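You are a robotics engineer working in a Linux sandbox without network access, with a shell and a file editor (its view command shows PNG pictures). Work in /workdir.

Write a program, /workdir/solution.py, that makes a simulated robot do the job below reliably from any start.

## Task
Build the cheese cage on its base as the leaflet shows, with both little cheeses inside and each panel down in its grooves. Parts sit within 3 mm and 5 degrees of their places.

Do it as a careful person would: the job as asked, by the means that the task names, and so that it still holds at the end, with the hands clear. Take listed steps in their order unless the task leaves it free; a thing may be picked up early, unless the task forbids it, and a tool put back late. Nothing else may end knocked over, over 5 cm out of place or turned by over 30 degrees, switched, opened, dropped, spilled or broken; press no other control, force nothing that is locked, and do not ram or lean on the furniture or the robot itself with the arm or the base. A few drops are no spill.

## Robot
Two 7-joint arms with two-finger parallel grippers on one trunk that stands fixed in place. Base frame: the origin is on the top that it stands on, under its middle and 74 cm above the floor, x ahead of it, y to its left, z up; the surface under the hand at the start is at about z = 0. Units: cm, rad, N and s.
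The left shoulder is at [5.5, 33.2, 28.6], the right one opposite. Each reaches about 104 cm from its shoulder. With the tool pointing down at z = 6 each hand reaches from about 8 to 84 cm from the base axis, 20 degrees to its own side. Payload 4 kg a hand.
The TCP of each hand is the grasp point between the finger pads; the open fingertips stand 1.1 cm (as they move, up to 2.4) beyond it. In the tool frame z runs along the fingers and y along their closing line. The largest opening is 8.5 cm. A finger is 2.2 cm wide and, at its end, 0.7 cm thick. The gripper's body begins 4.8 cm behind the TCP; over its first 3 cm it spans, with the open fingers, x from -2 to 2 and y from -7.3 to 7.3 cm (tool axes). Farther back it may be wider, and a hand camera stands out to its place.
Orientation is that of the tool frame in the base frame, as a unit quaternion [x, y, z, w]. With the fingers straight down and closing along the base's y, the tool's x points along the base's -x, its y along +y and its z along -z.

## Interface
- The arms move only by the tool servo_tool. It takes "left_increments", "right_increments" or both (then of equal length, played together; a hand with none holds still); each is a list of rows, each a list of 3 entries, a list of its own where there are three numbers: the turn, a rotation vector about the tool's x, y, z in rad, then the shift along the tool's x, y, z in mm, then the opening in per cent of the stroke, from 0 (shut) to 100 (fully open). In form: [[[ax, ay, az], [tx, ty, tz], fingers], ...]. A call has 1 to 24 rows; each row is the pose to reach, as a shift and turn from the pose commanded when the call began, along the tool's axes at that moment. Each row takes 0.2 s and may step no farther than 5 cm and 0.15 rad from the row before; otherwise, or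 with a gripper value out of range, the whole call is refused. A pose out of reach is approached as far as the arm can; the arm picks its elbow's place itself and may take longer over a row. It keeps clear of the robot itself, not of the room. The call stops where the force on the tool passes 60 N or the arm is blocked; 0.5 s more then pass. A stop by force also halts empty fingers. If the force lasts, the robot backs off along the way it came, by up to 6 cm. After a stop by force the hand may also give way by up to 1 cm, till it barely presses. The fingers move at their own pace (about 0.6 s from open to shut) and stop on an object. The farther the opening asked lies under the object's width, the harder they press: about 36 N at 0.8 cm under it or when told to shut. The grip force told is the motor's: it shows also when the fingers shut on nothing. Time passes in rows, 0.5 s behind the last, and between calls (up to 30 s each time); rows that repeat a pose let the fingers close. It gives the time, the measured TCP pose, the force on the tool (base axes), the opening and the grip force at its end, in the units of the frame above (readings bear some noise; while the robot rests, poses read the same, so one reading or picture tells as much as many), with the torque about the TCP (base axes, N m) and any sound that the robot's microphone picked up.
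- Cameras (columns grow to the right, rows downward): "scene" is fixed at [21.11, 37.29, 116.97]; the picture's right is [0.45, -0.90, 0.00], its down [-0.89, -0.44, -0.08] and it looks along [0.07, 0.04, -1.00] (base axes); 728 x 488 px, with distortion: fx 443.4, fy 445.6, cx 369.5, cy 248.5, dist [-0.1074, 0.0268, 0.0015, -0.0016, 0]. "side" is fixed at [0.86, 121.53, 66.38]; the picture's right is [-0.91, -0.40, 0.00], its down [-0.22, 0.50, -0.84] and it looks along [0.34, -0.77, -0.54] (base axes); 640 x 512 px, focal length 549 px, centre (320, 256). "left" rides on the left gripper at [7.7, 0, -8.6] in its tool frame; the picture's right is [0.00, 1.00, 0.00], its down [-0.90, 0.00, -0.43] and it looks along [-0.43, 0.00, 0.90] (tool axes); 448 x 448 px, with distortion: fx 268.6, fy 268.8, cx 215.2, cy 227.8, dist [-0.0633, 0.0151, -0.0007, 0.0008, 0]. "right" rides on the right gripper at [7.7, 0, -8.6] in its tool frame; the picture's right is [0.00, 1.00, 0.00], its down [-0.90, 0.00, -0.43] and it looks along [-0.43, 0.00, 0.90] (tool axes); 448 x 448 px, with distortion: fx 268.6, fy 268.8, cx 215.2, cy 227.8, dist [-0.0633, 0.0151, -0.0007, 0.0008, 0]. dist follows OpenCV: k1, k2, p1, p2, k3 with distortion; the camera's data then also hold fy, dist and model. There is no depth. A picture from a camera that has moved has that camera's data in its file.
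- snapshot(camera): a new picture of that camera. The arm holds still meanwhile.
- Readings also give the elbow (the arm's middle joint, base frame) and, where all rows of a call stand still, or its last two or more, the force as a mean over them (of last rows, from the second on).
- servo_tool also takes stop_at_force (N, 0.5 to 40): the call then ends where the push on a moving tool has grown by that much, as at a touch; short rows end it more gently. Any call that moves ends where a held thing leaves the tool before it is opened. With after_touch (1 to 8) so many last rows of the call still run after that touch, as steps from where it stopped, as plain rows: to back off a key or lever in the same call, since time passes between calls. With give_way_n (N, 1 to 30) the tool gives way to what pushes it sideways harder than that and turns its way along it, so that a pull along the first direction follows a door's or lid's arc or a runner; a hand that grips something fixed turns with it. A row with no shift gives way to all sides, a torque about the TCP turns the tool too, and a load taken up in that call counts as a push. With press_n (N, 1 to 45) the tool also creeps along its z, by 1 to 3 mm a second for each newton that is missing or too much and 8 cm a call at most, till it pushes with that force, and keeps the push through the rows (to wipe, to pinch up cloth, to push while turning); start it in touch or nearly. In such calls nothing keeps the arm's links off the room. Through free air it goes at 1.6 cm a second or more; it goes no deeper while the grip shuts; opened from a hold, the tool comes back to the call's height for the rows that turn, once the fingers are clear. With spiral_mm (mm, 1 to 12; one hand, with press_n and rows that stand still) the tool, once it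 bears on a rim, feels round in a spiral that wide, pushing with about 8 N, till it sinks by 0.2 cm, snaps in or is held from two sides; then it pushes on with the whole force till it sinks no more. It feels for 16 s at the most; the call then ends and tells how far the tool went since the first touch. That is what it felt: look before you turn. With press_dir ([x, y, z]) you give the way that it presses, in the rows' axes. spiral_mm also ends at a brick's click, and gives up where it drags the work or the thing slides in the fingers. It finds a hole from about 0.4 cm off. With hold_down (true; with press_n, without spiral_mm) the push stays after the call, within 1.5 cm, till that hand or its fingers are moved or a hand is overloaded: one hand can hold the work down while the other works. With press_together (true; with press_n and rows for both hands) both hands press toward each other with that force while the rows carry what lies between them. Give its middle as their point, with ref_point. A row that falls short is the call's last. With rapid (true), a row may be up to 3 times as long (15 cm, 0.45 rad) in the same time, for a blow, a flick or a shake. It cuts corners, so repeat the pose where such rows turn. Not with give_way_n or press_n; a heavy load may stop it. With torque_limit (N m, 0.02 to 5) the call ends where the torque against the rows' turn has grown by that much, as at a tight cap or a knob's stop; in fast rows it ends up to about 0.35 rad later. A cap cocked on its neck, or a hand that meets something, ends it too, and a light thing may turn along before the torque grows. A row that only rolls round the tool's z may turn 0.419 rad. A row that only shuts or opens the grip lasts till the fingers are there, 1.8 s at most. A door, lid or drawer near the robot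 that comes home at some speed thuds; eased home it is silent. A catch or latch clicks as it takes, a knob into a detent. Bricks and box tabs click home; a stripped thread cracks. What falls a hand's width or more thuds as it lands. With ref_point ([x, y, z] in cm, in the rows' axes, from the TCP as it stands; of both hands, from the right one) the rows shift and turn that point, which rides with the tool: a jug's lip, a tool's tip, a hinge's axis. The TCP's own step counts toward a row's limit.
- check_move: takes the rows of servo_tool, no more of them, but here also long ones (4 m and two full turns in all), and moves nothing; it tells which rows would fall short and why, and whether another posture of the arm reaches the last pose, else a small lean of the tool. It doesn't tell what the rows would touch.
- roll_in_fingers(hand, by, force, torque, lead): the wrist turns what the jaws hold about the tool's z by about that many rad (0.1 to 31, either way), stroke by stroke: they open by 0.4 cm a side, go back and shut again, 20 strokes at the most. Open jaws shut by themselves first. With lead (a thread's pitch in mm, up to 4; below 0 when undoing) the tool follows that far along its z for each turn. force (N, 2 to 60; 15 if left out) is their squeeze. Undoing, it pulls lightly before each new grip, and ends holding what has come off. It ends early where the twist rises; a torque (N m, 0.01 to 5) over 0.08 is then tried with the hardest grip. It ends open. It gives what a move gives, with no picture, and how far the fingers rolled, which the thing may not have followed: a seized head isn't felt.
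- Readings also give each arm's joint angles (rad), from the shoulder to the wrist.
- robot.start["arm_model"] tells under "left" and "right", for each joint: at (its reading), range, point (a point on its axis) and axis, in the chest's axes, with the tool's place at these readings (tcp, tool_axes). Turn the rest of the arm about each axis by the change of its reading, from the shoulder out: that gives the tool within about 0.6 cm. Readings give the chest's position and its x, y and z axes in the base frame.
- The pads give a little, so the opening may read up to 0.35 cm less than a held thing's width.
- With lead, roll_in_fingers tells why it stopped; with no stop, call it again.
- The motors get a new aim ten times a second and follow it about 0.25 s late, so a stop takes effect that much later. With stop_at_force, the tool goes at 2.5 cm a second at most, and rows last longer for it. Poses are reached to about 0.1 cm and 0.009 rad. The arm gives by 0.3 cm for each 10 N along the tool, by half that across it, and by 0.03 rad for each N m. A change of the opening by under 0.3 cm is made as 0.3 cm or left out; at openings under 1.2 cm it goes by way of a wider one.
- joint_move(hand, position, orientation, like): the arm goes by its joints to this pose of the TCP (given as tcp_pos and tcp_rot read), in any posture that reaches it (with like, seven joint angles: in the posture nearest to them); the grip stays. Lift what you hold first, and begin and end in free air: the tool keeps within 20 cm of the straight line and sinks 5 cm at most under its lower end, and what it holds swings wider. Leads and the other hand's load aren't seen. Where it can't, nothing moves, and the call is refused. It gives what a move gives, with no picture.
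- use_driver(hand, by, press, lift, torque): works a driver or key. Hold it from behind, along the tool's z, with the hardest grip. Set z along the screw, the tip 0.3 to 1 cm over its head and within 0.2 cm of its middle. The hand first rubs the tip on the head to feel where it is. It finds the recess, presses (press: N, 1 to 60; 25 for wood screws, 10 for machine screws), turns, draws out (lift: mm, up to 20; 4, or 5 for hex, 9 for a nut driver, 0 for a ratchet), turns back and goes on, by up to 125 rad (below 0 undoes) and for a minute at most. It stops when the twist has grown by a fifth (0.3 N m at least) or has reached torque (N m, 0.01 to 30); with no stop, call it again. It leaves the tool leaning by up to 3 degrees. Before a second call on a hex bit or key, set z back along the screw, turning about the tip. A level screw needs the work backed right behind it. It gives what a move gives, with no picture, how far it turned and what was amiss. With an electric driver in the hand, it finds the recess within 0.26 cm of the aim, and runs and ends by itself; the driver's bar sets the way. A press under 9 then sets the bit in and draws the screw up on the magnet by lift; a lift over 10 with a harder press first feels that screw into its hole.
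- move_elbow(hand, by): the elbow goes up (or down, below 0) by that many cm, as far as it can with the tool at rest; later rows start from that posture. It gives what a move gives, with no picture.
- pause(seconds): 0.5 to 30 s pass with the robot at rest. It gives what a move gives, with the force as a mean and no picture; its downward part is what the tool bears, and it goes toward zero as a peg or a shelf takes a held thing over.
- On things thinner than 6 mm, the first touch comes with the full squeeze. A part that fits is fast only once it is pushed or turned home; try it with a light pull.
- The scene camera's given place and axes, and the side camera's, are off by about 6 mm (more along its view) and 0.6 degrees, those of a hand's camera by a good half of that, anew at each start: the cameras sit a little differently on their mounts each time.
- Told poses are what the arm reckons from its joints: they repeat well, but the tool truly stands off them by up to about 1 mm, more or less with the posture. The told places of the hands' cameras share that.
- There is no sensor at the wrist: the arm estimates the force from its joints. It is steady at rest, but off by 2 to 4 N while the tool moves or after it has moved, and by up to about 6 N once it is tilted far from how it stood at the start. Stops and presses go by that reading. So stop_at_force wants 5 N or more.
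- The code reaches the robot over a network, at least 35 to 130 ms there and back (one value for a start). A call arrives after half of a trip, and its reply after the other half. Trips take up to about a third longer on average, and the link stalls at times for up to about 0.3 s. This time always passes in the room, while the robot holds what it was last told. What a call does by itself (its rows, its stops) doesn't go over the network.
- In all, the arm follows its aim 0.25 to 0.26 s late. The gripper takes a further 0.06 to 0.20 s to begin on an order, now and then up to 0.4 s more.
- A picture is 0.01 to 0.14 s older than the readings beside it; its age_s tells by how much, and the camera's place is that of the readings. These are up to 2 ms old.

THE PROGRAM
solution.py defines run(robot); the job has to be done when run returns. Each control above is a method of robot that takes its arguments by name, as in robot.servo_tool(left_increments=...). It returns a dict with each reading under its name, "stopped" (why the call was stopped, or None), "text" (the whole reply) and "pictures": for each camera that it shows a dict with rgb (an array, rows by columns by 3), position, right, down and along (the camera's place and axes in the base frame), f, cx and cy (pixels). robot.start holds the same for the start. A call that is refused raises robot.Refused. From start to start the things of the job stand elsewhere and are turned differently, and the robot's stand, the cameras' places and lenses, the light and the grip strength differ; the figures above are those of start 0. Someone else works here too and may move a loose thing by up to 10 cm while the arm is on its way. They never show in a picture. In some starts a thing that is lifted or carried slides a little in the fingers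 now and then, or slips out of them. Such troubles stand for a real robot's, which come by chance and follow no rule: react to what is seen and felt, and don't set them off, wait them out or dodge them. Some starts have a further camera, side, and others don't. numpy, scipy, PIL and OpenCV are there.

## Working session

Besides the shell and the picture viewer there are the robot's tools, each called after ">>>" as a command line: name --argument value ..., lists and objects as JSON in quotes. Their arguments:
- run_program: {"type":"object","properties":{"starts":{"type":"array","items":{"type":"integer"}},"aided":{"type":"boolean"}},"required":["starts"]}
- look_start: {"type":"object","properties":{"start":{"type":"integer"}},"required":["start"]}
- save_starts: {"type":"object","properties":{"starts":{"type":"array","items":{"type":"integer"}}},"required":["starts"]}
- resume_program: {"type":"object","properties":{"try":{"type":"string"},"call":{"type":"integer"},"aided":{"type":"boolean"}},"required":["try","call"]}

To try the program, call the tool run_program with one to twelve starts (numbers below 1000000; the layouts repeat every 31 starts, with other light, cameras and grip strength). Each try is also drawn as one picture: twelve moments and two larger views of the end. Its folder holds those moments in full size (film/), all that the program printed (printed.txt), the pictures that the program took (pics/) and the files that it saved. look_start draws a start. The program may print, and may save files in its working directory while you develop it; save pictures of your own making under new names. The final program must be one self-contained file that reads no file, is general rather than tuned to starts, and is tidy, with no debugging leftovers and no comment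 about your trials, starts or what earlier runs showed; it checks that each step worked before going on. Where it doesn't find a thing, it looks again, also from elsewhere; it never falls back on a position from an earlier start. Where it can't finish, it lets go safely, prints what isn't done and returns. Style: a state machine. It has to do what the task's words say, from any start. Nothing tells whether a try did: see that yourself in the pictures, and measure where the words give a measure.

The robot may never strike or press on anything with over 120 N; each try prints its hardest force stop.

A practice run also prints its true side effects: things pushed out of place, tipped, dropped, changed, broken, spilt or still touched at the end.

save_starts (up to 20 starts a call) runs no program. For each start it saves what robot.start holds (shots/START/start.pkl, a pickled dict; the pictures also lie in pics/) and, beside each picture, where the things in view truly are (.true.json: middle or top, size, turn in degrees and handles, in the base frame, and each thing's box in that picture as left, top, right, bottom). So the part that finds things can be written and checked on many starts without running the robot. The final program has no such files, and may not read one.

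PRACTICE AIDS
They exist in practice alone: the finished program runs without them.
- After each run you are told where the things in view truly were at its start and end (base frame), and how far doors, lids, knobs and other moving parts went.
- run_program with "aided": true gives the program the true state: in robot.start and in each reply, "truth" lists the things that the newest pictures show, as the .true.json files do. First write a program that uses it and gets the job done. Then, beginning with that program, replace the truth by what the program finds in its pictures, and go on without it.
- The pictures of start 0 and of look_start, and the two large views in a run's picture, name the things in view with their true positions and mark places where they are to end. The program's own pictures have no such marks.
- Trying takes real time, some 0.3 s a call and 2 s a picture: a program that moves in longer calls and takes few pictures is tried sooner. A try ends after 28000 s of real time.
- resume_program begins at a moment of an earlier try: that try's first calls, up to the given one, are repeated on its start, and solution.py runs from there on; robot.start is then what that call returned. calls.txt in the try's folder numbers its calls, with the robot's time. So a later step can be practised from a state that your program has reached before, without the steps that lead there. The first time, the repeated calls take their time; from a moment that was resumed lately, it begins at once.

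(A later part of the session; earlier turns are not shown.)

```bash
cd /workdir/w; cat src/20_shapes.py src/40_vision.py; cat exp4.py; cat dev.py
```

```text
# ----------------------------------------------------------------------------- the kit
# Each part's frame lies in the middle of the face that it rests on, z up.

BASE_TOP = 2.6
SOCKET = (7.43, 5.43)
BLOCK_TOP = 1.8
DISH_X, DISH_FLOOR = 2.85, 1.25
CHEESE_RADIUS, CHEESE_TOP = 2.4, 2.1
POST_HALF, POST_TOP, TENON = 1.3, 10.0, 1.7
PANEL_TOP = 9.9
ROOF_RIM, KNOB_TOP = 1.0, 5.3


def box(half_x, half_y, low, high, x=0.0, y=0.0):
    return rectangle(half_x, half_y, low, x, y), rectangle(half_x, half_y, high, x, y)


def base_shape(hx=10, hy=8, top=2.58, sx=SOCKET[0], sy=SOCKET[1], mouth=0.9, low=0.0):
    plate = box(hx, hy, low, top)
    edges = prism_edges(*plate)
    for a, b in itertools.product((1, -1), repeat=2):
        edges += outline(rectangle(mouth, mouth, top, a * sx, b * sy))
    return Shape("wood", [Solid(*plate)], edges)


def block_shape(hx=5.86, hy=2.875, top=1.77, low=0.02, dish=2.665, dx=DISH_X):
    body = box(hx, hy, low, top)
    dishes = outline(circle(dish, top, dx)) + outline(circle(dish, top, -dx))
    return Shape("blue", [Solid(*body)], prism_edges(*body) + dishes)


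def cheese_shape(radius=2.4, top=2.1, face=2.11, low=0.0, power=2.2):
    rings = [circle(radius - (radius - face) * abs(level) ** power, low + (top - low) * (1 + level) / 2)
             for level in np.linspace(-1, 1, 7)]
    return Barrel("cream", [Solid(*rings)], outline(rings[0]) + outline(rings[-1]))


def post_shape(h=1.28, top=9.98, groove=0.38, floor=0.7, low=0.0):
    """The grooves face +x and +y."""
    plan = [(-h, -h), (h, -h), (h, -groove), (floor, -groove), (floor, groove), (h, groove), (h, h),
            (groove, h), (groove, floor), (-groove, floor), (-groove, h), (-h, h)]
    lower, upper = (np.c_[plan, np.full(len(plan), z)] for z in (low, top))
    body = box(h, h, low, top)
    sides = [(a, b) for a, b in zip(lower, upper) if np.abs(a[:2]).max() == h]
    tenon = box(0.8, 0.8, -TENON, 0)
    return Shape("wood", [Solid(*body), Solid(*tenon)],
                 outline(body[0]) + outline(upper) + sides + outline(tenon[0]) + list(zip(*tenon)))


def panel_shape(half, thick=0.3, taper=0.8, cut=0.15, thin=0.19, top=PANEL_TOP):
    """The panel is a little thinner and shorter towards its top and bottom."""
    body = box(half, thick, taper, top - taper)
    ends = box(half - cut, thin, 0, top)
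    edges = outline(ends[0]) + outline(ends[1]) + outline(body[0])[1::2] + outline(body[1])[1::2]
    for lower, upper in ((ends[0], body[0]), body, (body[1], ends[1])):
        edges += zip(lower, upper)
    return Shape("green", [Solid(*body, *ends)], edges)


def roof_shape(hx=9.7, hy=7.7, eaves=1.45, low=0.0, ridge=2.9):
    skirt = box(hx, hy, low, eaves)
    knob = circle(1.3, ridge, sides=12), circle(1.3, KNOB_TOP, sides=12)
    return Shape("green", [Solid(*skirt, rectangle(3.7, 1.7, ridge)), Solid(*knob)], prism_edges(*skirt))


def holder_shape(half_x, half_y, top):
    body = box(half_x, half_y, 0, top)
    return Shape("wood", [Solid(*body)], prism_edges(*body))


BASE, BLOCK, CHEESE, POST, ROOF = base_shape(), block_shape(), cheese_shape(), post_shape(), roof_shape()
LONG_PANEL, SHORT_PANEL = panel_shape(6.7), panel_shape(4.7)
POST_HOLDER, PANEL_HOLDER = holder_shape(11.5, 3.5, 2.38), holder_shape(7.99, 8.49, 2.18)


# ----------------------------------------------------------------------------- pictures

# Colours as log(red / green) and log(blue / green), less those of the table top, with their spreads.
COLOURS = {"table": ((0.0, 0.0), (0.07, 0.08)), "wood": ((0.38, -0.4), (0.15, 0.2)),
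           "blue": ((-0.15, 0.35), (0.17, 0.19)), "green": ((-0.19, -0.3), (0.15, 0.16)),
           "cream": ((0.16, -0.29), (0.09, 0.1))}
FAR = 256


def pick(image, pixels):
    """The image's values at the pixels, interpolated."""
    flat = pixels.reshape(-1, 2).astype(np.float32)
    padded = np.resize(flat, (-(-len(flat) // 1024), 1024, 2))
    values = cv2.remap(np.float32(image), padded, None, cv2.INTER_LINEAR, borderMode=cv2.BORDER_REPLICATE)
    return values.reshape((-1,) + image.shape[2:])[:len(flat)].reshape(pixels.shape[:-1] + image.shape[2:])


def told_pose(picture):
    pose = shift(picture["position"])
    pose[:3, :3] = Rotation.from_matrix(np.c_[picture["right"], picture["down"], picture["along"]]).as_matrix()
    return pose


class Sight:
    """A camera on its mount, whose carrier (the tool, or the base frame) has some pose."""

    def __init__(self, lens, carried, mount, blockers=()):
        self.lens, self.carried, self.mount, self.blockers = lens, carried, mount, list(blockers)
        self.size = np.array(lens["rgb"].shape[1::-1])

    @property
    def pose(self):
        return self.carried @ self.mount.local

    @property
    def eye(self):
        return self.pose[:3, 3]

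    def project(self, points):
        seen = move(inverse(self.pose), points)
        depth = np.maximum(seen[..., 2], 0.1)
        x, y = np.clip(seen[..., 0] / depth, -2, 2), np.clip(seen[..., 1] / depth, -2, 2)
        k1, k2, p1, p2, k3 = self.lens.get("dist", np.zeros(5))
        rr = x * x + y * y
        swell = 1 + rr * (k1 + rr * (k2 + rr * k3))
        u = x * swell + 2 * p1 * x * y + p2 * (rr + 2 * x * x)
        v = y * swell + 2 * p2 * x * y + p1 * (rr + 2 * y * y)
        return np.stack([self.lens["f"] * u + self.lens["cx"] - 0.5,
                         self.lens.get("fy", self.lens["f"]) * v + self.lens["cy"] - 0.5], -1)

    def shows(self, points, others=(), border=3):
        """Which of the points lie in the picture, hidden by neither the hand nor the others."""
        pixels = self.project(points)
        shown = ((pixels > border) & (pixels < self.size - 1 - border)).all(-1)
        for thing, grow in [(thing, 0.15) for thing in self.blockers] + [(thing, -0.02) for thing in others]:
            shown[shown] = thing.hit(self.eye, points[shown], grow) > 0.9995
        return shown


class View(Sight):
    """A picture, and the camera that took it. Its maps are kept in half precision, to save memory."""

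    def __init__(self, picture, carried, mount, blockers=()):
        super().__init__(picture, carried, mount, blockers)
        image = cv2.GaussianBlur(np.float32(picture["rgb"]), (0, 0), 0.5)
        soft = cv2.GaussianBlur(image, (0, 0), 0.8) + 4
        self.image, self.hue = np.float16(image), np.float16(np.log(soft[..., [0, 2]] / soft[..., [1]]))
        self.lit = soft.mean(-1) > 70
        self.clipped = np.float16(np.clip((image[..., 0] - 244) / 10, 0, 1))
        self.likeness = {}

    def like(self, colour):
        """How much each pixel has the colour, from 0 to 1."""
        if colour not in self.likeness:
            middle, spread = COLOURS[colour]
            expected = (self.mount.table_hue + middle) * (1 - self.clipped[..., None] * (0.85, 0.3))
            off = (((self.hue - expected) / spread) ** 2).sum(-1)
            self.likeness[colour] = np.float16(1 / (1 + off ** 2))
        return self.likeness[colour]

    def depths(self, things, grow=0.0):
        """For each pixel, how far off the nearest of the things would show; FAR where none does."""
        u, v = np.meshgrid(*(np.arange(0, size, 3) + 1.5 for size in self.size))
        focal = self.lens["f"], self.lens.get("fy", self.lens["f"])
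        bent = np.dstack([u - self.lens["cx"], v - self.lens["cy"]]).reshape(-1, 1, 2) / focal
        rays = cv2.undistortPoints(bent, np.eye(3), np.array(self.lens.get("dist", np.zeros(5)), float))
        points = move(self.pose, FAR * unit(np.c_[rays[:, 0], np.ones(len(rays))]))
        hits = [np.min([np.ones(len(row))] + [thing.hit(self.eye, row, grow) for thing in things], axis=0)
                for row in np.array_split(points, 16)]
        depths = FAR * np.float32(np.concatenate(hits)).reshape(u.shape)
        return depths.repeat(3, 0).repeat(3, 1)[:self.size[1], :self.size[0]]

    def clear(self):
        """The pixels that the robot and its load leave free."""
        return cv2.erode(np.uint8(self.depths(self.blockers, 0.2) == FAR), np.ones((9, 9)), borderValue=0) > 0

    def bare(self):
        """The pixels that surely show the bare table."""
        margin = 1 + 2 * int(0.012 * self.lens["f"])
        bare = (self.like("table") > 0.55) & (self.clipped < 0.5) & self.clear
        return cv2.erode(np.uint8(bare), np.ones((margin, margin))) > 0


class Mount:
    """What is learnt about one camera: its seat and the hue that the table top has in it."""

    def __init__(self, seat):
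        self.local = seat
        self.table_hue = np.array([0.0, -0.07])

    def learn_hue(self, views):
        """Takes the commonest greyish hue in the views for that of the table top."""
        hues = np.vstack([np.float32(view.hue[view.lit & view.clear][::7]) for view in views])
        counts, reds, blues = np.histogram2d(*hues.T, bins=24, range=[(-0.12, 0.12), (-0.19, 0.05)])
        red, blue = np.unravel_index(cv2.GaussianBlur(counts, (0, 0), 1.5).argmax(), counts.shape)
        self.table_hue = np.array([reds[red], blues[blue]]) + 0.005


class Trace:
    """The points of a thing's edges that a view should show, and the edges found beside them."""

    def __init__(self, view, thing, things, spacing=4.0):
        self.view, self.thing = view, thing
        pose = thing.pose
        own, tangents = thing.shape.edges_from(move(inverse(pose), view.eye))
        points = move(pose, own)
        others = [other for other in things if other is not thing] + [thing]
        index = np.flatnonzero(view.shows(points, others))
        pixels = view.project(points[index])
        run = view.project(move(pose, own[index] + 0.2 * tangents[index])) - pixels
        along = unit(run)
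        keep = np.diff(np.floor(np.cumsum(np.minimum(length(run) / spacing, 1))), prepend=0) > 0
        self.crowded = np.zeros(len(index), bool)
        for i, j in cKDTree(pixels).query_pairs(3.2) if len(index) else ():
            gap = pixels[j] - pixels[i]
            if abs(along[i] @ along[j]) > 0.9 and abs(along[i, 0] * gap[1] - along[i, 1] * gap[0]) > 0.6:
                self.crowded[[i, j]] = True
        self.points, self.along, self.crowded = own[index][keep], along[keep], self.crowded[keep]
        self.slack = np.maximum(0.07 * view.lens["f"] / length(points[index][keep] - view.eye), 1.2)
        self.across = self.along[:, ::-1] * (1, -1)
        self.targets, self.weights = pixels[keep], np.zeros(keep.sum())

    def pixels(self):
        return self.view.project(move(self.thing.pose, self.points))

    def measure(self, reach):
        """Looks across each point, that many pixels either way, for the nearest clear edge."""
        if not len(self.points):
            return self
        pixels = self.pixels()
        offsets = np.arange(-reach - 1, reach + 1.1, 0.5)
        spots = (pixels[:, None, None] + offsets[:, None, None] * self.across[:, None, None]
                 + np.arange(-2, 2.1)[:, None] * self.along[:, None, None])
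        profile = pick(self.view.image, spots).mean(2)
        slope = length(profile[:, 2:] - profile[:, :-2])
        offsets = offsets[1:-1]
        peaks = (slope[:, 1:-1] >= slope[:, :-2]) & (slope[:, 1:-1] >= slope[:, 2:])
        merit = peaks * np.sqrt(slope[:, 1:-1]) * np.exp(-(offsets[1:-1] / reach) ** 2)
        best, rows = merit.argmax(1) + 1, np.arange(len(pixels))
        before, peak, after = (slope[rows, best + k] for k in (-1, 0, 1))
        fine = 0.25 * (before - after) / np.minimum(before - 2 * peak + after, -1e-6)
        self.targets = pixels + (offsets[best] + np.clip(fine, -0.5, 0.5))[:, None] * self.across
        contrast = peak / (2.5 + 0.04 * profile.mean((1, 2)))
        self.weights = (merit.max(1) > 0) * contrast ** 4 / (1 + contrast ** 4)
        return self

    def misses(self):
        return ((self.pixels() - self.targets) * self.across).sum(1)

    def support(self):
        """How many of the points have a clear edge right where the model has it."""
        return float((self.weights * (np.abs(self.misses()) < self.slack)).sum())


def adjust(unknowns, rounds, reaches):
    """Moves things and mounts until the traces' points lie on their targets, round by round.

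    unknowns: (thing or mount, how far it may be off along and about the x, y and z of its pivot).
    """
    starts = [(item.local @ item.pivot, inverse(item.pivot)) for item, _ in unknowns]
    spreads = np.array([spread for _, spread in unknowns], float)
    free = spreads > 0
    state = np.zeros(free.sum())

    def misses(state):
        motions = np.zeros(spreads.shape)
        motions[free] = state * spreads[free]
        for (item, _), (start, back), motion in zip(unknowns, starts, motions):
            item.local = start @ screw(motion) @ back
        return np.concatenate([trace.misses() for trace in traces])

    for reach, traces in zip(reaches, rounds):
        trust = np.concatenate([trace.weights * np.where(trace.crowded, 0.15, 1) for trace in traces])
        miss = misses(state)
        slopes = np.array([(misses(state + 0.01 * step) - miss) / 0.01 for step in np.eye(len(state))]).T
        change = np.zeros(len(state))
        for scale in np.geomspace(reach / 2, max(reach / 5, 0.45), 6):
            weighted = slopes.T * trust / (1 + ((miss + slopes @ change) / scale) ** 2) ** 1.5
            change = -np.linalg.solve(weighted @ slopes + np.eye(len(state)), weighted @ miss + state)
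        state = state + change
        misses(state)
    return traces


def fit(unknowns, pairs, things, reaches=(5, 3, 2)):
    """Fits the edges of the pairs (view, thing) to those in the pictures. Returns their traces."""
    rounds = ([Trace(view, thing, things).measure(reach) for view, thing in pairs] for reach in reaches)
    return adjust(unknowns, rounds, reaches)


def agreement(traces):
    """The share of the expected edge points that were found, and their number."""
    count = sum(len(trace.points) for trace in traces)
    return sum(trace.support() for trace in traces) / max(count, 1), count


def spread_out(**reaches):
    """Poses on a grid, e.g. x=(1, 0.2) for shifts along x of up to 1 in steps of 0.2, or turn_z=(...)."""
    poses = np.eye(4)[None]
    for name, (reach, step) in reaches.items():
        amounts = np.linspace(-reach, reach, 1 + 2 * math.ceil(reach / step))
        axis = np.eye(3)["xyz".index(name[-1])]
        steps = turn(axis, amounts) if name.startswith("turn") else shift(np.outer(amounts, axis))
        poses = (poses[:, None] @ steps).reshape(-1, 4, 4)
    return poses


def suitability(view, group, things, motions):
    """How well the picture's contrasts and colours suit the group after each motion of its first."""
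    leader = group[0]
    probes, signs, colours = [], [], []
    for thing in group:
        trace = Trace(view, thing, things, spacing=7)
        points = move(thing.pose, trace.points)
        aside = np.c_[trace.across, np.zeros(len(points))] @ view.pose[:3, :3].T
        aside *= 2 * length(points - view.eye)[:, None] / view.lens["f"]
        pairs = np.stack([points + aside, points - aside], 1)
        same = [other for other in things + [thing] if other.shape.colour == thing.shape.colour]
        covered = np.any([np.isfinite(other.hit(view.eye, pairs)) for other in same], axis=0)
        probes.append(pairs)
        signs.append(covered[:, 0] * 1.0 - covered[:, 1])
        colours += [thing.shape.colour] * len(points)
    probes, signs, colours = np.vstack(probes), np.concatenate(signs), np.array(colours)
    if len(probes) < 8:
        return np.zeros(len(motions))
    pivot = leader.pose @ leader.pivot
    probes = move(inverse(pivot), probes.reshape(-1, 3))
    scores = []
    for some in np.array_split(motions, 1 + len(motions) * len(probes) // 100000):
        moved = move(pivot @ some, probes)
        pixels = view.project(moved).reshape(len(some), -1, 2, 2)
        seen = pick(view.image, pixels)
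        step = length(seen[:, :, 0] - seen[:, :, 1]) / (8 + 0.12 * seen.mean((2, 3)))
        score = (0.6 * step ** 2 / (1 + step ** 2)).sum(1)
        for colour in set(colours) & set(COLOURS):
            likeness = pick(view.like(colour), pixels[:, colours == colour])
            score += (likeness[..., 0] - likeness[..., 1]) @ signs[colours == colour]
        travel = length(moved - probes @ pivot[:3, :3].T - pivot[:3, 3]).mean(1)
        scores.append(score / len(signs) - 0.015 * travel)
    return np.concatenate(scores)


def search(view, group, things, motions):
    """Gives the first of the group, which carries the rest, the motion that suits the picture best."""
    scores, leader = suitability(view, group, things, motions), group[0]
    if scores.any():
        leader.local = leader.local @ leader.pivot @ motions[scores.argmax()] @ inverse(leader.pivot)

# ---- dev only: keep all views, compare with the truth in aided runs
import pickle, time, io, os, re, sys, builtins
KEEP, STATES, BIG, OUT = [], {}, [], []
NAMES = {'cheese cage base': BASE, 'grooved post': POST, 'draining block': BLOCK, 'little cheese': CHEESE, 'long gauze panel': LONG_PANEL, 'short gauze panel': SHORT_PANEL, 'cage roof': ROOF, 'post holder': POST_HOLDER, 'panel holder': PANEL_HOLDER}
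CONST = {**{('shape', n): s for n, s in NAMES.items()}, **{('kind', k.name): k for k in KINDS}}
class Pick(pickle.Pickler):
    def persistent_id(self, o):
        if isinstance(o, type) and o.__name__ in globals() and globals()[o.__name__] is o and o.__module__ == Job.__module__: return ('class', o.__name__)
        if isinstance(o, Spy): return ('robot', 0)
        if isinstance(o, (Shape, Kind)):
            for k, v in CONST.items():
                if v is o: return k
        if isinstance(o, np.ndarray) and o.nbytes > 100000:
            if not any(b is o for b in BIG): BIG.append(o)
            return ('big', [b is o for b in BIG].index(True))
def unpick(data, big, spy):
    class U(pickle.Unpickler):
        def persistent_load(self, k): return globals()[k[1]] if k[0] == 'class' else spy if k[0] == 'robot' else big[k[1]] if k[0] == 'big' else CONST[tuple(k)]
    return U(io.BytesIO(data)).load()
class Spy:
    def __init__(self, robot):
        self.r = robot; self.start = robot.start; self.Refused = robot.Refused; self.job = None; self.n = 0; self.said = set(); self.state = ''; self.carries = 0
    def drop(self, k, share):
        share, tilt = share if isinstance(share, tuple) else (share, 0)
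        h = self.job.hand; q = h.angles + share * (np.array(k['like']) - h.angles); g = h.chain.forward(q)[2]
        a = 2.4 * self.n; g[:3, :3] = screw(np.r_[0, 0, 0, tilt * math.cos(a), tilt * math.sin(a), 0])[:3, :3] @ g[:3, :3]
        self.r.joint_move(hand=h.side, position=listed(g[:3, 3]), orientation=listed(Rotation.from_matrix(g[:3, :3]).as_quat()), like=listed(q))
        for f in (min(100, 100 * (h.width + .6) / 8.5), 0): r = self.r.servo_tool(**{h.side + '_increments': [[[0, 0, 0], [0, 0, 0], f]] * 4})
        self.n += 3; r['stopped'] = 'the held thing left the tool (injected)'
        return r
    def __getattr__(self, name):
        def call(**k):
            self.n += 1
            if name == 'joint_move' and self.state == 'carry' and self.carries in DROP: self.n -= 1; r = self.drop(k, DROP.pop(self.carries))
            else:
                try: r = getattr(self.r, name)(**k)
                except self.Refused as e:
                    self.n -= 1; print('  refused', name, str(e)[:60]); raise
            if r.get('stopped') and 'as much as was asked' not in r['stopped']: print('   !! call', self.n, name, r['stopped'][:70])
            for line in r['text'].split('\n'):
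                if 'sound' in line.lower() or 'thud' in line.lower(): print('   !! call', self.n, line[:150])
            if name == 'snapshot':
                job = self.job
                KEEP.append(dict(n=self.n, state=self.state, cam=k['camera'], pic=r['pictures'][k['camera']], truth=r.get('truth'), poses=[h.pose for h in job.room.hands], angles=[h.angles for h in job.room.hands],
                                 width=[h.width for h in job.room.hands], mounts=[(h.mount.local, h.mount.table_hue) for h in job.room.hands], things=[(t.name, [n for n in NAMES if NAMES[n] is t.shape][0], t.pose, t.carrier in job.room.hands) for t in job.things]))
                for t in r.get('truth') or []:
                    mine = [o for o in job.things if o.shape is NAMES.get(t['name'])]
                    if mine:
                        o = min(mine, key=lambda o: length(o.middle - t['centre'])); e = np.array(t['centre']) - o.middle
                        key = (t['name'], tuple(t['centre']))
                        if (length(e) > 1.5 or (o.carrier in job.room.hands and length(e) > 0.4)) and key not in self.said:
                            self.said.add(key); print('   ?? call', self.n, t['name'], t['centre'], t['yaw'], t['tilt'], 'err', e, 'HELD' if o.carrier in job.room.hands else '')
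            return r
        return call
_log = log
def log(*a):
    if a[0].startswith('['):
        a = a + ('call %d' % SPY.n,); SPY.state = a[0][1:-1]; SPY.carries += SPY.state == 'lift'
        if not SPY.job.views:
            f = io.BytesIO(); Pick(f).dump(SPY.job); STATES.setdefault(SPY.n, (SPY.state, f.getvalue()))
    _log(*a)
def run(robot):
    global SPY, DROP
    SPY = spy = Spy(robot); t = time.process_time(); start = int(re.findall(r'start(\d+)', os.getcwd())[-1]) if 'start' in os.getcwd() else -1
    DROP = dict(globals().get('DROPS', {}).get(start, {}))
    if 'RESUME' in globals():
        d = pickle.load(open('/workdir/runs/%s/out.pkl' % RESUME[0], 'rb')); name, data = d['states'][RESUME[1]]
        job = unpick(data, d['big'], spy); spy.n = RESUME[1]; spy.start = d['start']; KEEP.extend(s for s in d['shots'][:15]); del d
        for k, v in vars(Job(spy)).items(): vars(job).setdefault(k, v)
        def survey():
            del job.survey; return getattr(job, name)
        job.survey = survey
        if 'HOOK' in globals(): exec(HOOK)
    else: job = Job(spy)
    spy.job = job
    try: job.run()
    except Exception:
        import traceback; OUT.append('CRASH ' + ' / '.join(l.strip() for l in traceback.format_exc().split('\n')[-5:] if '^' not in l)); OUT.append('  ' + traceback.format_exc())
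    finally:
        pickle.dump(dict(start=dict(spy.start), shots=KEEP, states=STATES, big=BIG), open('out.pkl', 'wb'))
        text = '\n'.join(OUT); open('log.txt', 'w').write(text)
        _print('placed', len(job.filled), 'misses', sum(l.startswith('[back_off]') for l in OUT), 'cpu %.0f' % (time.process_time() - t), '|', ' | '.join(l.strip()[:100] for l in OUT if not l.startswith(('[', '  ')) or l.startswith('   ') and not (l.startswith('   ??') and 'HELD' in l))[:500])
_print = builtins.print
def print(*a): OUT.append(' '.join(str(x) for x in a))
"""offline helpers"""
import sys,glob,json,pickle,os,types,numpy as np,cv2,math
sys.path.insert(0,'/workdir/w')
from mont import mont,load
from tr import truth
np.set_printoptions(precision=3,suppress=True,linewidth=170)
def source(pat='[0-8]*.py'): return ''.join(open(f).read() for f in sorted(glob.glob('/workdir/w/src/'+pat)))
def module():
    open('/workdir/w/cc.py','w').write(source()); import importlib, cc; return cc
def true_things(C,T):
    S={'cheese cage base':(C.BASE,1.55),'grooved post':(C.POST,4.15),'draining block':(C.BLOCK,.9),'little cheese':(C.CHEESE,1.05),'long gauze panel':(C.LONG_PANEL,4.95),'short gauze panel':(C.SHORT_PANEL,4.95),'cage roof':(C.ROOF,2.65),'post holder':(C.POST_HOLDER,1.2),'panel holder':(C.PANEL_HOLDER,1.1)}
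    out=[]
    for t in T:
        if t['name'] in S:
            s,z=S[t['name']]; c=t['centre']; out.append(C.Thing(t['name'],s,C.standing(c[0],c[1],math.radians(t['yaw']),(c[2]-z if c[2]-z>.3 else 0))))
    return out
def layout_truth(s):
    """truth of a layout, gathered over all saved starts with it"""
    out=[]
    for d in glob.glob('/workdir/shots/*'):
        k=int(os.path.basename(d))
        if k%31==s%31:
            for t in truth(k):
                if not any(o['name']==t['name'] and np.linalg.norm(np.subtract(o['centre'],t['centre']))<1 for o in out): out.append(t)
    for holder,kids,z in (('post holder','grooved post',1.2),('panel holder','gauze panel',1.1)):
        k=[t for t in out if kids in t['name']]
        if not any(t['name']==holder for t in out) and len(k)==4:
            c=np.mean([t['centre'] for t in k],0); out.append(dict(name=holder,centre=[c[0],c[1],z],yaw=k[0]['yaw'],tilt=0))
    return out
def surveys():
    return sorted(glob.glob('/workdir/runs/01[01]_start*/out.pkl'),key=lambda p:int(p.split('start')[1].split('/')[0]))
def survey_truth(d):
    out=[]
    for s in d['shots']:
        for t in s['truth'] or []:
            if not any(o['name']==t['name'] and np.linalg.norm(np.subtract(o['centre'],t['centre']))<1 for o in out): out.append(t)
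    for holder,kids,z in (('post holder','grooved post',1.2),('panel holder','gauze panel',1.1)):
        k=[t for t in out if kids in t['name']]
        if not any(t['name']==holder for t in out) and len(k)==4:
            c=np.mean([t['centre'] for t in k],0); out.append(dict(name=holder,centre=[c[0],c[1],z],yaw=k[0]['yaw'],tilt=0))
    return out
def survey_views(C,d,cams=('scene','left','right')):
    mounts=dict(mounts_of(C,d),scene=C.Mount(C.told_pose(d['start']['pictures']['scene']))); V=[]
    chains=[C.Chain(d['start']['arm_model'][h],d['start']['chest position']) for h in ('left','right')]
    for s in d['shots']:
        if s['cam'] not in cams: continue
        k={'left':0,'right':1}.get(s['cam'])
        bl=[] if k is None else [C.Thing('g',C.hand_shape(8.5),s['poses'][k])]
        balls=[C.MAST]
        for j,ch in enumerate(chains):
            *links,tool=ch.balls(s['angles'][j]); balls+=links+[ch.column]+([] if j==k else [C.carry_balls(tool,C.hand_balls(8.5))])
        bl.append(C.Balls(np.vstack(balls)))
        v=C.View(s['pic'],np.eye(4) if k is None else s['poses'][k],mounts[s['cam']],bl); v.cam=s['cam']; v.shot=s; V.append(v)
    for c,m in mounts.items():
        vs=[v for v in V if v.cam==c]
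        if vs: m.learn_hue(vs)
    return V,mounts
def shots(run):
    return pickle.load(open(f'/workdir/runs/{run}/out.pkl','rb'))
def NAMES(C): return {'cheese cage base': C.BASE, 'grooved post': C.POST, 'draining block': C.BLOCK, 'little cheese': C.CHEESE, 'long gauze panel': C.LONG_PANEL, 'short gauze panel': C.SHORT_PANEL, 'cage roof': C.ROOF, 'post holder': C.POST_HOLDER, 'panel holder': C.PANEL_HOLDER}
def mounts_of(C,d):
    """finger-calibrated mounts of a recorded run"""
    if 'M' not in d:
        d['M']={}
        for k,cam in enumerate(('left','right')):
            st=d['start']; p=C.shift(st[cam+'_tcp_pos']); p[:3,:3]=C.Rotation.from_quat(st[cam+'_tcp_rot']).as_matrix()
            m=C.Mount(np.linalg.inv(p)@C.told_pose(st['pictures'][cam])); m.first=m.local
            V=[C.View(s['pic'],s['poses'][k],m,[C.Thing('g',C.hand_shape(8.5),s['poses'][k])]) for s in d['shots'] if s['cam']==cam][:6]
            if V: m.share=C.find_seat(V); m.learn_hue(V)
            d['M'][cam]=m
    return d['M']
def replay(C,d,n):
    """view and believed things at the snapshot with call number >= n"""
    s=next(s for s in d['shots'] if s['n']>=n and s['cam']!='scene'); k={'left':0,'right':1}.get(s['cam'])
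    v=C.View(s['pic'],s['poses'][k],mounts_of(C,d)[s['cam']],[C.Thing('g',C.hand_shape(round(s['width'][k],1)),s['poses'][k])]); v.shot=s; v.tool=s['poses'][k]; v.width=s['width'][k]
    T=[]
    for name,kind,pose,held in s['things']:
        t=C.Thing(name,NAMES(C)[kind],pose); t.held=held; t.kind=kind; T.append(t)
    return v,T
def true_of(v,t):
    c=[o for o in v.shot['truth'] or [] if o['name']==t.kind]
    return min(c,key=lambda o:np.linalg.norm(t.middle-o['centre'])) if c else None
class FakeRobot:
    class Refused(Exception): pass
    def __init__(self,d): self.start=d['start']
def job_at(C,d,n):
    """a Job with the beliefs of the snapshot at call >= n (no clutter)"""
    job=C.Job(FakeRobot(d)); v,T=replay(C,d,n); s=v.shot; job.lost=[]
    for k,h in enumerate(job.room.hands):
        h.pose=h.aim=s['poses'][k]; h.angles=s['angles'][k]; h.width=h.opening=s['width'][k]; h.mount=mounts_of(C,d)[h.side]
    job.room.things=T; job.base=next(t for t in T if t.shape is C.BASE); job.hand=job.room.hands[s['cam']=='right']
    for t in T:
        if t.held: t.hand_to(min(job.room.hands,key=lambda h:np.linalg.norm(h.pose[:3,3]-t.middle)))
    job.room.unseen=job.room.clutter
    return job,v
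def state_at(C,run,n):
    """the pickled job of a run at the last state entry with call <= n; (state name, job, data)"""
    import io
    d=shots(run); n=max(k for k in d['states'] if k<=n); name,data=d['states'][n]
    CONST={**{('shape',k):s for k,s in NAMES(C).items()},**{('kind',k.name):k for k in C.KINDS}}
    class U(pickle.Unpickler):
        def persistent_load(self,k): return getattr(C,k[1]) if k[0]=='class' else FakeRobot(d) if k[0]=='robot' else d['big'][k[1]] if k[0]=='big' else CONST[tuple(k)]
    job=U(io.BytesIO(data)).load()
    for k,v in vars(C.Job(FakeRobot(d))).items(): vars(job).setdefault(k,v)
    return name,job,d
```

```bash
cd /workdir/w; cat src/10_geometry.py src/15_log.py src/30_arm.py
```

```text
"""Builds the cheese cage: draining block, cheeses, posts, long panels, short panels, roof.

Things are found by their colours, measured by fitting their edges in the hand cameras'
pictures, and put in place one by one by a state machine (class Job).
Units are cm, rad and N; poses are 4 x 4 matrices in the robot's base frame.
"""
import dataclasses
import functools
import itertools
import math

import cv2
import numpy as np
from scipy.ndimage import distance_transform_edt, map_coordinates
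from scipy.optimize import linear_sum_assignment
from scipy.spatial import ConvexHull, cKDTree
from scipy.spatial.transform import Rotation

# ----------------------------------------------------------------------------- geometry

X, Y, Z = np.eye(3)
HALVES, QUARTERS, ALL_ROUND = (np.arange(parts) * 2 * math.pi / parts for parts in (2, 4, 24))


def shift(*offset):
    """The pose that shifts by the offset (one vector, an array of them, or x, y, z)."""
    offset = np.asarray(offset[0] if len(offset) == 1 else offset, float)
    pose = np.tile(np.eye(4), offset.shape[:-1] + (1, 1))
    pose[..., :3, 3] = offset
    return pose


def turn(axis, angle):
    """The pose that turns about the x, y or z axis by the angle (or an array of angles)."""
    k = int(np.argmax(axis))
    i, j = (k + 1) % 3, (k + 2) % 3
    pose = np.tile(np.eye(4), np.shape(angle) + (1, 1))
    pose[..., i, i] = pose[..., j, j] = np.cos(angle)
    pose[..., j, i] = np.sin(angle)
    pose[..., i, j] = -np.sin(angle)
    return pose


SQUARE_TURNS = np.array([turn(Z, yaw) @ side for yaw in QUARTERS
                         for side in (*turn(X, QUARTERS), *turn(Y, QUARTERS[1::2]))])


def screw(motion):
    """The pose for a shift (first three numbers) and a rotation vector (last three)."""
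    pose = shift(motion[:3])
    pose[:3, :3] = cv2.Rodrigues(np.array(motion[3:], float))[0]
    return pose


def unscrew(pose):
    return np.r_[pose[:3, 3], Rotation.from_matrix(pose[:3, :3]).as_rotvec()]


def inverse(pose):
    return np.linalg.inv(pose)


def move(pose, points):
    """The points as the pose (or each of an array of poses) carries them."""
    if pose.ndim == 2:
        return points @ pose[:3, :3].T + pose[:3, 3]
    return points @ np.swapaxes(pose[..., :3, :3], -1, -2) + pose[..., None, :3, 3]


def standing(x, y, yaw, z=0.0):
    return shift(x, y, z) @ turn(Z, yaw)


def yaw_of(pose):
    return math.atan2(pose[1, 0], pose[0, 0])


def tilt_of(pose):
    return math.acos(np.clip(pose[2, 2], -1, 1))


def wrap(angle, period=2 * math.pi):
    return (angle + period / 2) % period - period / 2


def length(vectors):
    return np.linalg.norm(vectors, axis=-1)


def unit(vectors):
    return vectors / np.maximum(length(vectors), 1e-9)[..., None]


def rectangle(half_x, half_y, z, x=0.0, y=0.0):
    return np.array([[x + a * half_x, y + b * half_y, z]
                     for a, b in ((1, 1), (-1, 1), (-1, -1), (1, -1))])


def circle(radius, z, x=0.0, sides=32):
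    angles = np.arange(sides) * 2 * math.pi / sides
    return np.c_[x + radius * np.cos(angles), radius * np.sin(angles), np.full(sides, z)]


def outline(corners):
    """The edges round a polygon."""
    return list(zip(corners, np.roll(corners, -1, axis=0)))


def prism_edges(lower, upper):
    return outline(lower) + outline(upper) + list(zip(lower, upper))


class Solid:
    """A convex body, given by its corners."""

    def __init__(self, *corners):
        self.corners = np.vstack(corners)
        planes = ConvexHull(self.corners).equations
        planes = planes[np.unique(planes.round(4) + 0.0, axis=0, return_index=True)[1]]
        self.normals, self.offsets = planes[:, :3], planes[:, 3]
        self.middle = (self.corners.min(0) + self.corners.max(0)) / 2
        self.half = np.ptp(self.corners, axis=0) / 2

    def distance(self, points):
        """How far the points lie outside at least; below 0 inside."""
        beyond = length(np.maximum(np.abs(points - self.middle) - self.half, 0))
        planes = (points @ self.normals.T + self.offsets).max(-1)
        return np.where(planes > 0, np.maximum(planes, beyond), planes)

    def hit(self, eye, points, grow=0.0):
        """Where the rays from the eye (0) through the points (1) enter; inf where they miss."""
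        height = self.normals @ eye + self.offsets - grow
        rate = (points - eye) @ self.normals.T
        cut = -height / np.where(np.abs(rate) < 1e-9, 1e-9, rate)
        enter = np.where(rate <= -1e-9, cut, 0).max(-1)
        leave = np.where(rate > -1e-9, cut, np.inf).min(-1)
        return np.where(enter < leave, enter, np.inf)


def along_edges(edges, step):
    """Points along the edges, about a step apart, and the edges' directions there."""
    points, tangents = [], []
    for start, end in edges:
        count = max(1, round(length(end - start) / step))
        points.append(start + np.outer((np.arange(count) + 0.5) / count, end - start))
        tangents.append(np.tile(unit(end - start), (count, 1)))
    return np.vstack(points), np.vstack(tangents)


class Shape:
    """A part's model: its colour, its convex bodies and points along the edges that show."""

    def __init__(self, colour, solids, edges, step=0.2):
        self.colour, self.solids = colour, solids
        self.points, self.tangents = along_edges(edges, step)
        self.corners = np.vstack([solid.corners for solid in solids])
        self.middle = (self.corners.min(0) + self.corners.max(0)) / 2
        self.size, self.radius = np.ptp(self.corners, axis=0), length(self.corners - self.middle).max()

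    def edges_from(self, eye):
        return self.points, self.tangents


class Barrel(Shape):
    """A convex shape with a smooth side, whose outline shows besides its edges."""

    def edges_from(self, eye):
        rays, ahead = self.corners - eye, unit(self.middle - eye)
        flat = rays @ np.linalg.svd(ahead[None])[2][1:].T / (rays @ ahead)[:, None]
        points, tangents = along_edges(outline(self.corners[ConvexHull(flat).vertices]), 0.2)
        aside = cKDTree(self.points).query(points)[0] > 0.15
        return np.vstack([self.points, points[aside]]), np.vstack([self.tangents, tangents[aside]])


def apart(shape, pose, other):
    """How far any corner of the shape lies apart in two poses."""
    return length(move(pose, shape.corners) - move(other, shape.corners)).max()


class Thing:
    """A shape somewhere: its pose counts from its carrier (a holder, the base or a hand)."""

    def __init__(self, name, shape, local=None, carrier=None):
        self.name, self.shape, self.local, self.carrier = name, shape, local, carrier
        self.pivot = np.eye(4)

    @property
    def pose(self):
        return self.local if self.carrier is None else self.carrier.pose @ self.local

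    @property
    def middle(self):
        return move(self.pose, self.shape.middle)

    def place(self, local):
        """Gives it another pose for the same lie, while its pivot stays where it is."""
        self.local, self.pivot = local, inverse(local) @ self.local @ self.pivot

    def hand_to(self, carrier):
        pose = self.pose
        self.carrier = carrier
        self.local = pose if carrier is None else inverse(carrier.pose) @ pose

    def distance(self, points):
        points = move(inverse(self.pose), points)
        return np.min([solid.distance(points) for solid in self.shape.solids], axis=0)

    def hit(self, eye, points, grow=0.0):
        back = inverse(self.pose)
        eye, points = move(back, eye), move(back, points)
        return np.min([solid.hit(eye, points, grow) for solid in self.shape.solids], axis=0)



def log(*args):
    print(*[("%.2f" % a if isinstance(a, (float, np.floating)) else "(%.2f %d)" % a if isinstance(a, tuple) else a) for a in args])


def where(thing):
    return "%s %.0f t%.0f" % (thing.middle.round(2), math.degrees(yaw_of(thing.pose)), math.degrees(tilt_of(thing.pose)))


np.set_printoptions(precision=2, suppress=True, linewidth=170)

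# ----------------------------------------------------------------------------- the arms

OPEN = 8.5
POINT_DOWN = turn(Y, math.pi)
TWISTS = np.array([0, 0.45, -0.45, 0.9, -0.9, 1.4, -1.4])


def tip_reach(width):
    """How far the fingertips stand beyond the TCP; they swing on links of 5.7 cm."""
    return 2.4 - 5.7 + math.sqrt(5.7 ** 2 - (width / 2 - 0.55) ** 2)


@functools.lru_cache
def hand_shape(width):
    """What the gripper hides from its own camera."""
    h, tip = width / 2, tip_reach(width)
    solids = [Solid(*box(2.1, 3.8, -9, -5.9))]
    for side in (1, -1):
        def slab(half_x, *plan):
            return Solid([(x, side * y, z) for x in (half_x, -half_x) for y, z in plan])
        solids.append(slab(1.1, (h + 0.1, tip - 0.1), (h + 0.7, tip - 0.1), (h + 1.1, tip - 1.2),
                           (h + 1.5, tip - 4.4), (h + 0.1, tip - 4.4)))
        solids.append(slab(1.9, (h + 0.2, tip - 4.6), (h + 2.6, tip - 4.8), (7, -7), (7, -8.5),
                           (0.6, -8.5), (0.6, -6.5)))
    return Shape(None, solids, outline(rectangle(1, 1, -5)))


def open_jaws_shape():
    """The edges of the pads, the links and the palm that the hand's own camera sees."""
    edges = np.array([[(1.1, 4.87, 0.79), (1.1, 4.42, 0.79)], [(1.1, 4.87, -2.6), (1.1, 4.42, -2.6)],
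                      [(1.1, 4.91, -0.25), (1.1, 4.91, -2.5)], [(0.6, 4.26, 1.135), (-0.5, 4.26, 1.135)],
                      [(-1.085, 4.26, 0.6), (-1.085, 4.26, -2.4)], [(1.68, 2.84, -4.98), (1.7, 2.0, -5.96)],
                      [(1.005, 1.25, -4.795), (1.005, 0.8, -4.795)], [(1.01, 0.6, -4.85), (1.02, 0.1, -4.99)]])
    return Shape(None, [Solid(*box(1, 1, -8, -7))], np.vstack([edges, edges * (1, -1, 1)]), step=0.08)


def hand_balls(width):
    """Balls (x, y, z, radius) in the tool frame that cover the gripper and its camera."""
    h, tip = width / 2, tip_reach(width)
    balls = [(0, 0, -10.5, 4.2), (0, 0, -14.5, 4.6), (8, 0, -10.3, 3.2), (6, 0, -14, 3.6)]
    for side in (1, -1):
        balls += [(x, side * (h + 0.35), tip - 0.45, 0.45) for x in (-0.7, 0, 0.7)]
        balls += [(x, side * (h + 0.75), tip - 1.7, 0.75) for x in (-0.45, 0.45)]
        balls += [(0, side * (h + 1.2), tip - 3.4, 1.2), (0, side * (h + 1.7), tip - 5.3, 1.8),
                  (0, side * 5.2, -6.8, 2.1), (0, side * 1.9, -7.4, 2.7)]
    return np.array(balls)


def rod_balls(start, end, radius, count):
    """Balls along a rod (or along each of an array of rods)."""
    along = np.linspace(0, 1, count)[:, None]
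    middles = np.asarray(start, float)[..., None, :] * (1 - along) + np.asarray(end, float)[..., None, :] * along
    return np.concatenate([middles, np.full(middles.shape[:-1] + (1,), radius)], -1)


@functools.lru_cache
def load_balls(shape):
    """Small balls that fill a part."""
    low, high = shape.corners.min(0) + 0.25, shape.corners.max(0) - 0.25
    grid = np.array(list(itertools.product(
        *(np.linspace(a, b, max(2, math.ceil((b - a) / 2.2) + 1)) for a, b in zip(low, high)))))
    inside = np.min([solid.distance(grid) for solid in shape.solids], axis=0) < 0.4
    return np.c_[grid[inside], np.full(inside.sum(), 0.3)]


def carry_balls(pose, balls):
    middles = move(pose, balls[:, :3])
    return np.concatenate([middles, np.broadcast_to(balls[:, 3:], middles.shape[:-1] + (1,))], -1)


def ball_gap(moving, fixed):
    """The least gap between two sets of balls, for each set in an array of them."""
    gaps = length(moving[..., :, None, :3] - fixed[..., None, :, :3])
    return (gaps - moving[..., :, None, 3] - fixed[..., None, :, 3]).min((-1, -2))


class Balls:
    """Balls that hide what lies behind them."""

    def __init__(self, balls):
        self.middles, self.radii = balls[:, :3], balls[:, 3]

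    def hit(self, eye, points, grow=0.0):
        along = unit(points - eye) @ (self.middles - eye).T
        through = (length(self.middles - eye) ** 2 - along ** 2 < (self.radii + grow) ** 2) & (along > 0)
        return np.where(through, along, np.inf).min(-1) / length(points - eye)


MAST = np.vstack([rod_balls((0, 0, 2), (0, 0, 9), 5.6, 3), rod_balls((4, 0, 11), (-10, 0, 11), 3.8, 4),
                  rod_balls((0, 0, 14), (-30, 0, 85), 4.0, 14)])


class Chain:
    """One arm's kinematics. Stretched upright, its joints turn about z, y, z, y, z, y, z."""

    def __init__(self, model, chest):
        upright, points, axes = shift(chest), [], []
        for axis, point, angle in zip(np.array(model["axis"]), np.array(model["point"]), model["at"]):
            points.append(move(upright, point))
            axes.append(upright[:3, :3] @ axis)
            upright = upright @ shift(point) @ screw(np.r_[0, 0, 0, -angle * unit(axis)]) @ shift(-point)
        self.signs = np.sign(np.sum(axes, axis=1))
        self.limits = np.array(model["range"])
        self.shoulder = np.r_[points[0][:2], points[1][2]]
        self.upper = np.array([0, points[2][1] - points[0][1], points[3][2] - points[1][2]])
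        self.fore = np.array([0, points[5][1] - points[2][1], points[5][2] - points[3][2]])
        self.hand = move(upright, np.array(model["tcp"]))[2] - points[5][2]
        self.column = rod_balls(self.shoulder * (1, 1, 0), self.shoulder + 1.5 * Z, 5.2, 7)

    def forward(self, angles):
        """The elbow, the wrist and the tool's pose."""
        q = np.moveaxis(angles * self.signs, -1, 0)
        elbow = shift(self.shoulder) @ turn(Z, q[0]) @ turn(Y, q[1]) @ shift(self.upper) @ turn(Z, q[2])
        wrist = elbow @ turn(Y, q[3]) @ shift(self.fore)
        tool = wrist @ turn(Z, q[4]) @ turn(Y, q[5]) @ turn(Z, q[6] + math.pi) @ shift(self.hand * Z)
        return elbow[..., :3, 3], wrist[..., :3, 3], tool

    def solve(self, poses):
        """The elbow-up postures for the poses: one for each of TWISTS, the third joint's angle."""
        poses, q3 = poses[..., None, :, :], TWISTS
        wrist = poses[..., :3, 3] - self.hand * poses[..., :3, 2] - self.shoulder
        (_, out, upper), (_, back, fore) = self.upper, self.fore
        slack = (wrist ** 2).sum(-1) - upper ** 2 - fore ** 2 - out ** 2 - back ** 2
        q4 = 1.5
        for _ in range(3):
            skew = 2 * out * (back * np.cos(q3) + fore * np.sin(q4) * np.sin(q3))
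            q4 = np.arccos(np.clip((slack - skew) / (2 * upper * fore), -1, 1))
        ahead = fore * np.sin(q4) * np.cos(q3) - back * np.sin(q3)
        aside = fore * np.sin(q4) * np.sin(q3) + back * np.cos(q3) + out
        radial = np.sqrt(np.maximum(wrist[..., 0] ** 2 + wrist[..., 1] ** 2 - aside ** 2, 0))
        q1 = np.arctan2(wrist[..., 1], wrist[..., 0]) - np.arctan2(aside, radial)
        q2 = np.arctan2(radial, wrist[..., 2]) - np.arctan2(ahead, upper + fore * np.cos(q4))
        forearm = turn(Z, q1) @ turn(Y, q2) @ turn(Z, q3) @ turn(Y, q4)
        rest = np.swapaxes(forearm, -1, -2)[..., :3, :3] @ (poses @ turn(Z, math.pi))[..., :3, :3]
        q5 = wrap(np.arctan2(rest[..., 1, 2], rest[..., 0, 2]) , 2 * math.pi)
        q5 = np.where(np.abs(q5) > 2.2, q5 - np.sign(q5) * math.pi, q5)
        rest = turn(Z, -q5)[..., :3, :3] @ rest
        q6, q7 = np.arctan2(rest[..., 0, 2], rest[..., 2, 2]), np.arctan2(rest[..., 1, 0], rest[..., 1, 1])
        angles = wrap(np.stack(np.broadcast_arrays(q1, q2, q3, q4, q5, q6, q7), -1)) * self.signs
        return np.where((radial > 5)[..., None], angles, np.inf * np.ones(7)).clip(-9, 9)

    def strain(self, angles):
        """How unfit postures are: 0 when easy, inf at a joint's limit or at full stretch."""
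        room = np.minimum(angles - self.limits[:, 0], self.limits[:, 1] - angles)
        room[..., 3] = np.minimum(room[..., 3], angles[..., 3] - 0.3)
        cost = (np.maximum(0.3 - room, 0) ** 2).sum(-1) * 25 + 0.3 * angles[..., 2] ** 2
        cost += 0.3 * np.maximum(np.abs(angles[..., 4]) - 1.0, 0) + np.maximum(-angles[..., 1] - 0.25, 0) * 3
        return np.where(room.min(-1) > 0.06, cost, np.inf)

    def balls(self, angles):
        """Balls that cover the upper arm, the forearm and the wrist, and the tool's pose."""
        elbow, wrist, tool = self.forward(angles)
        flange = tool[..., :3, 3] - 18.5 * tool[..., :3, 2]
        upper = rod_balls(0.7 * self.shoulder + 0.3 * elbow, elbow, 5.8, 6)
        return upper, rod_balls(elbow, wrist, 5.4, 6)[..., 1:, :], rod_balls(wrist, flange, 4.9, 3), tool
```

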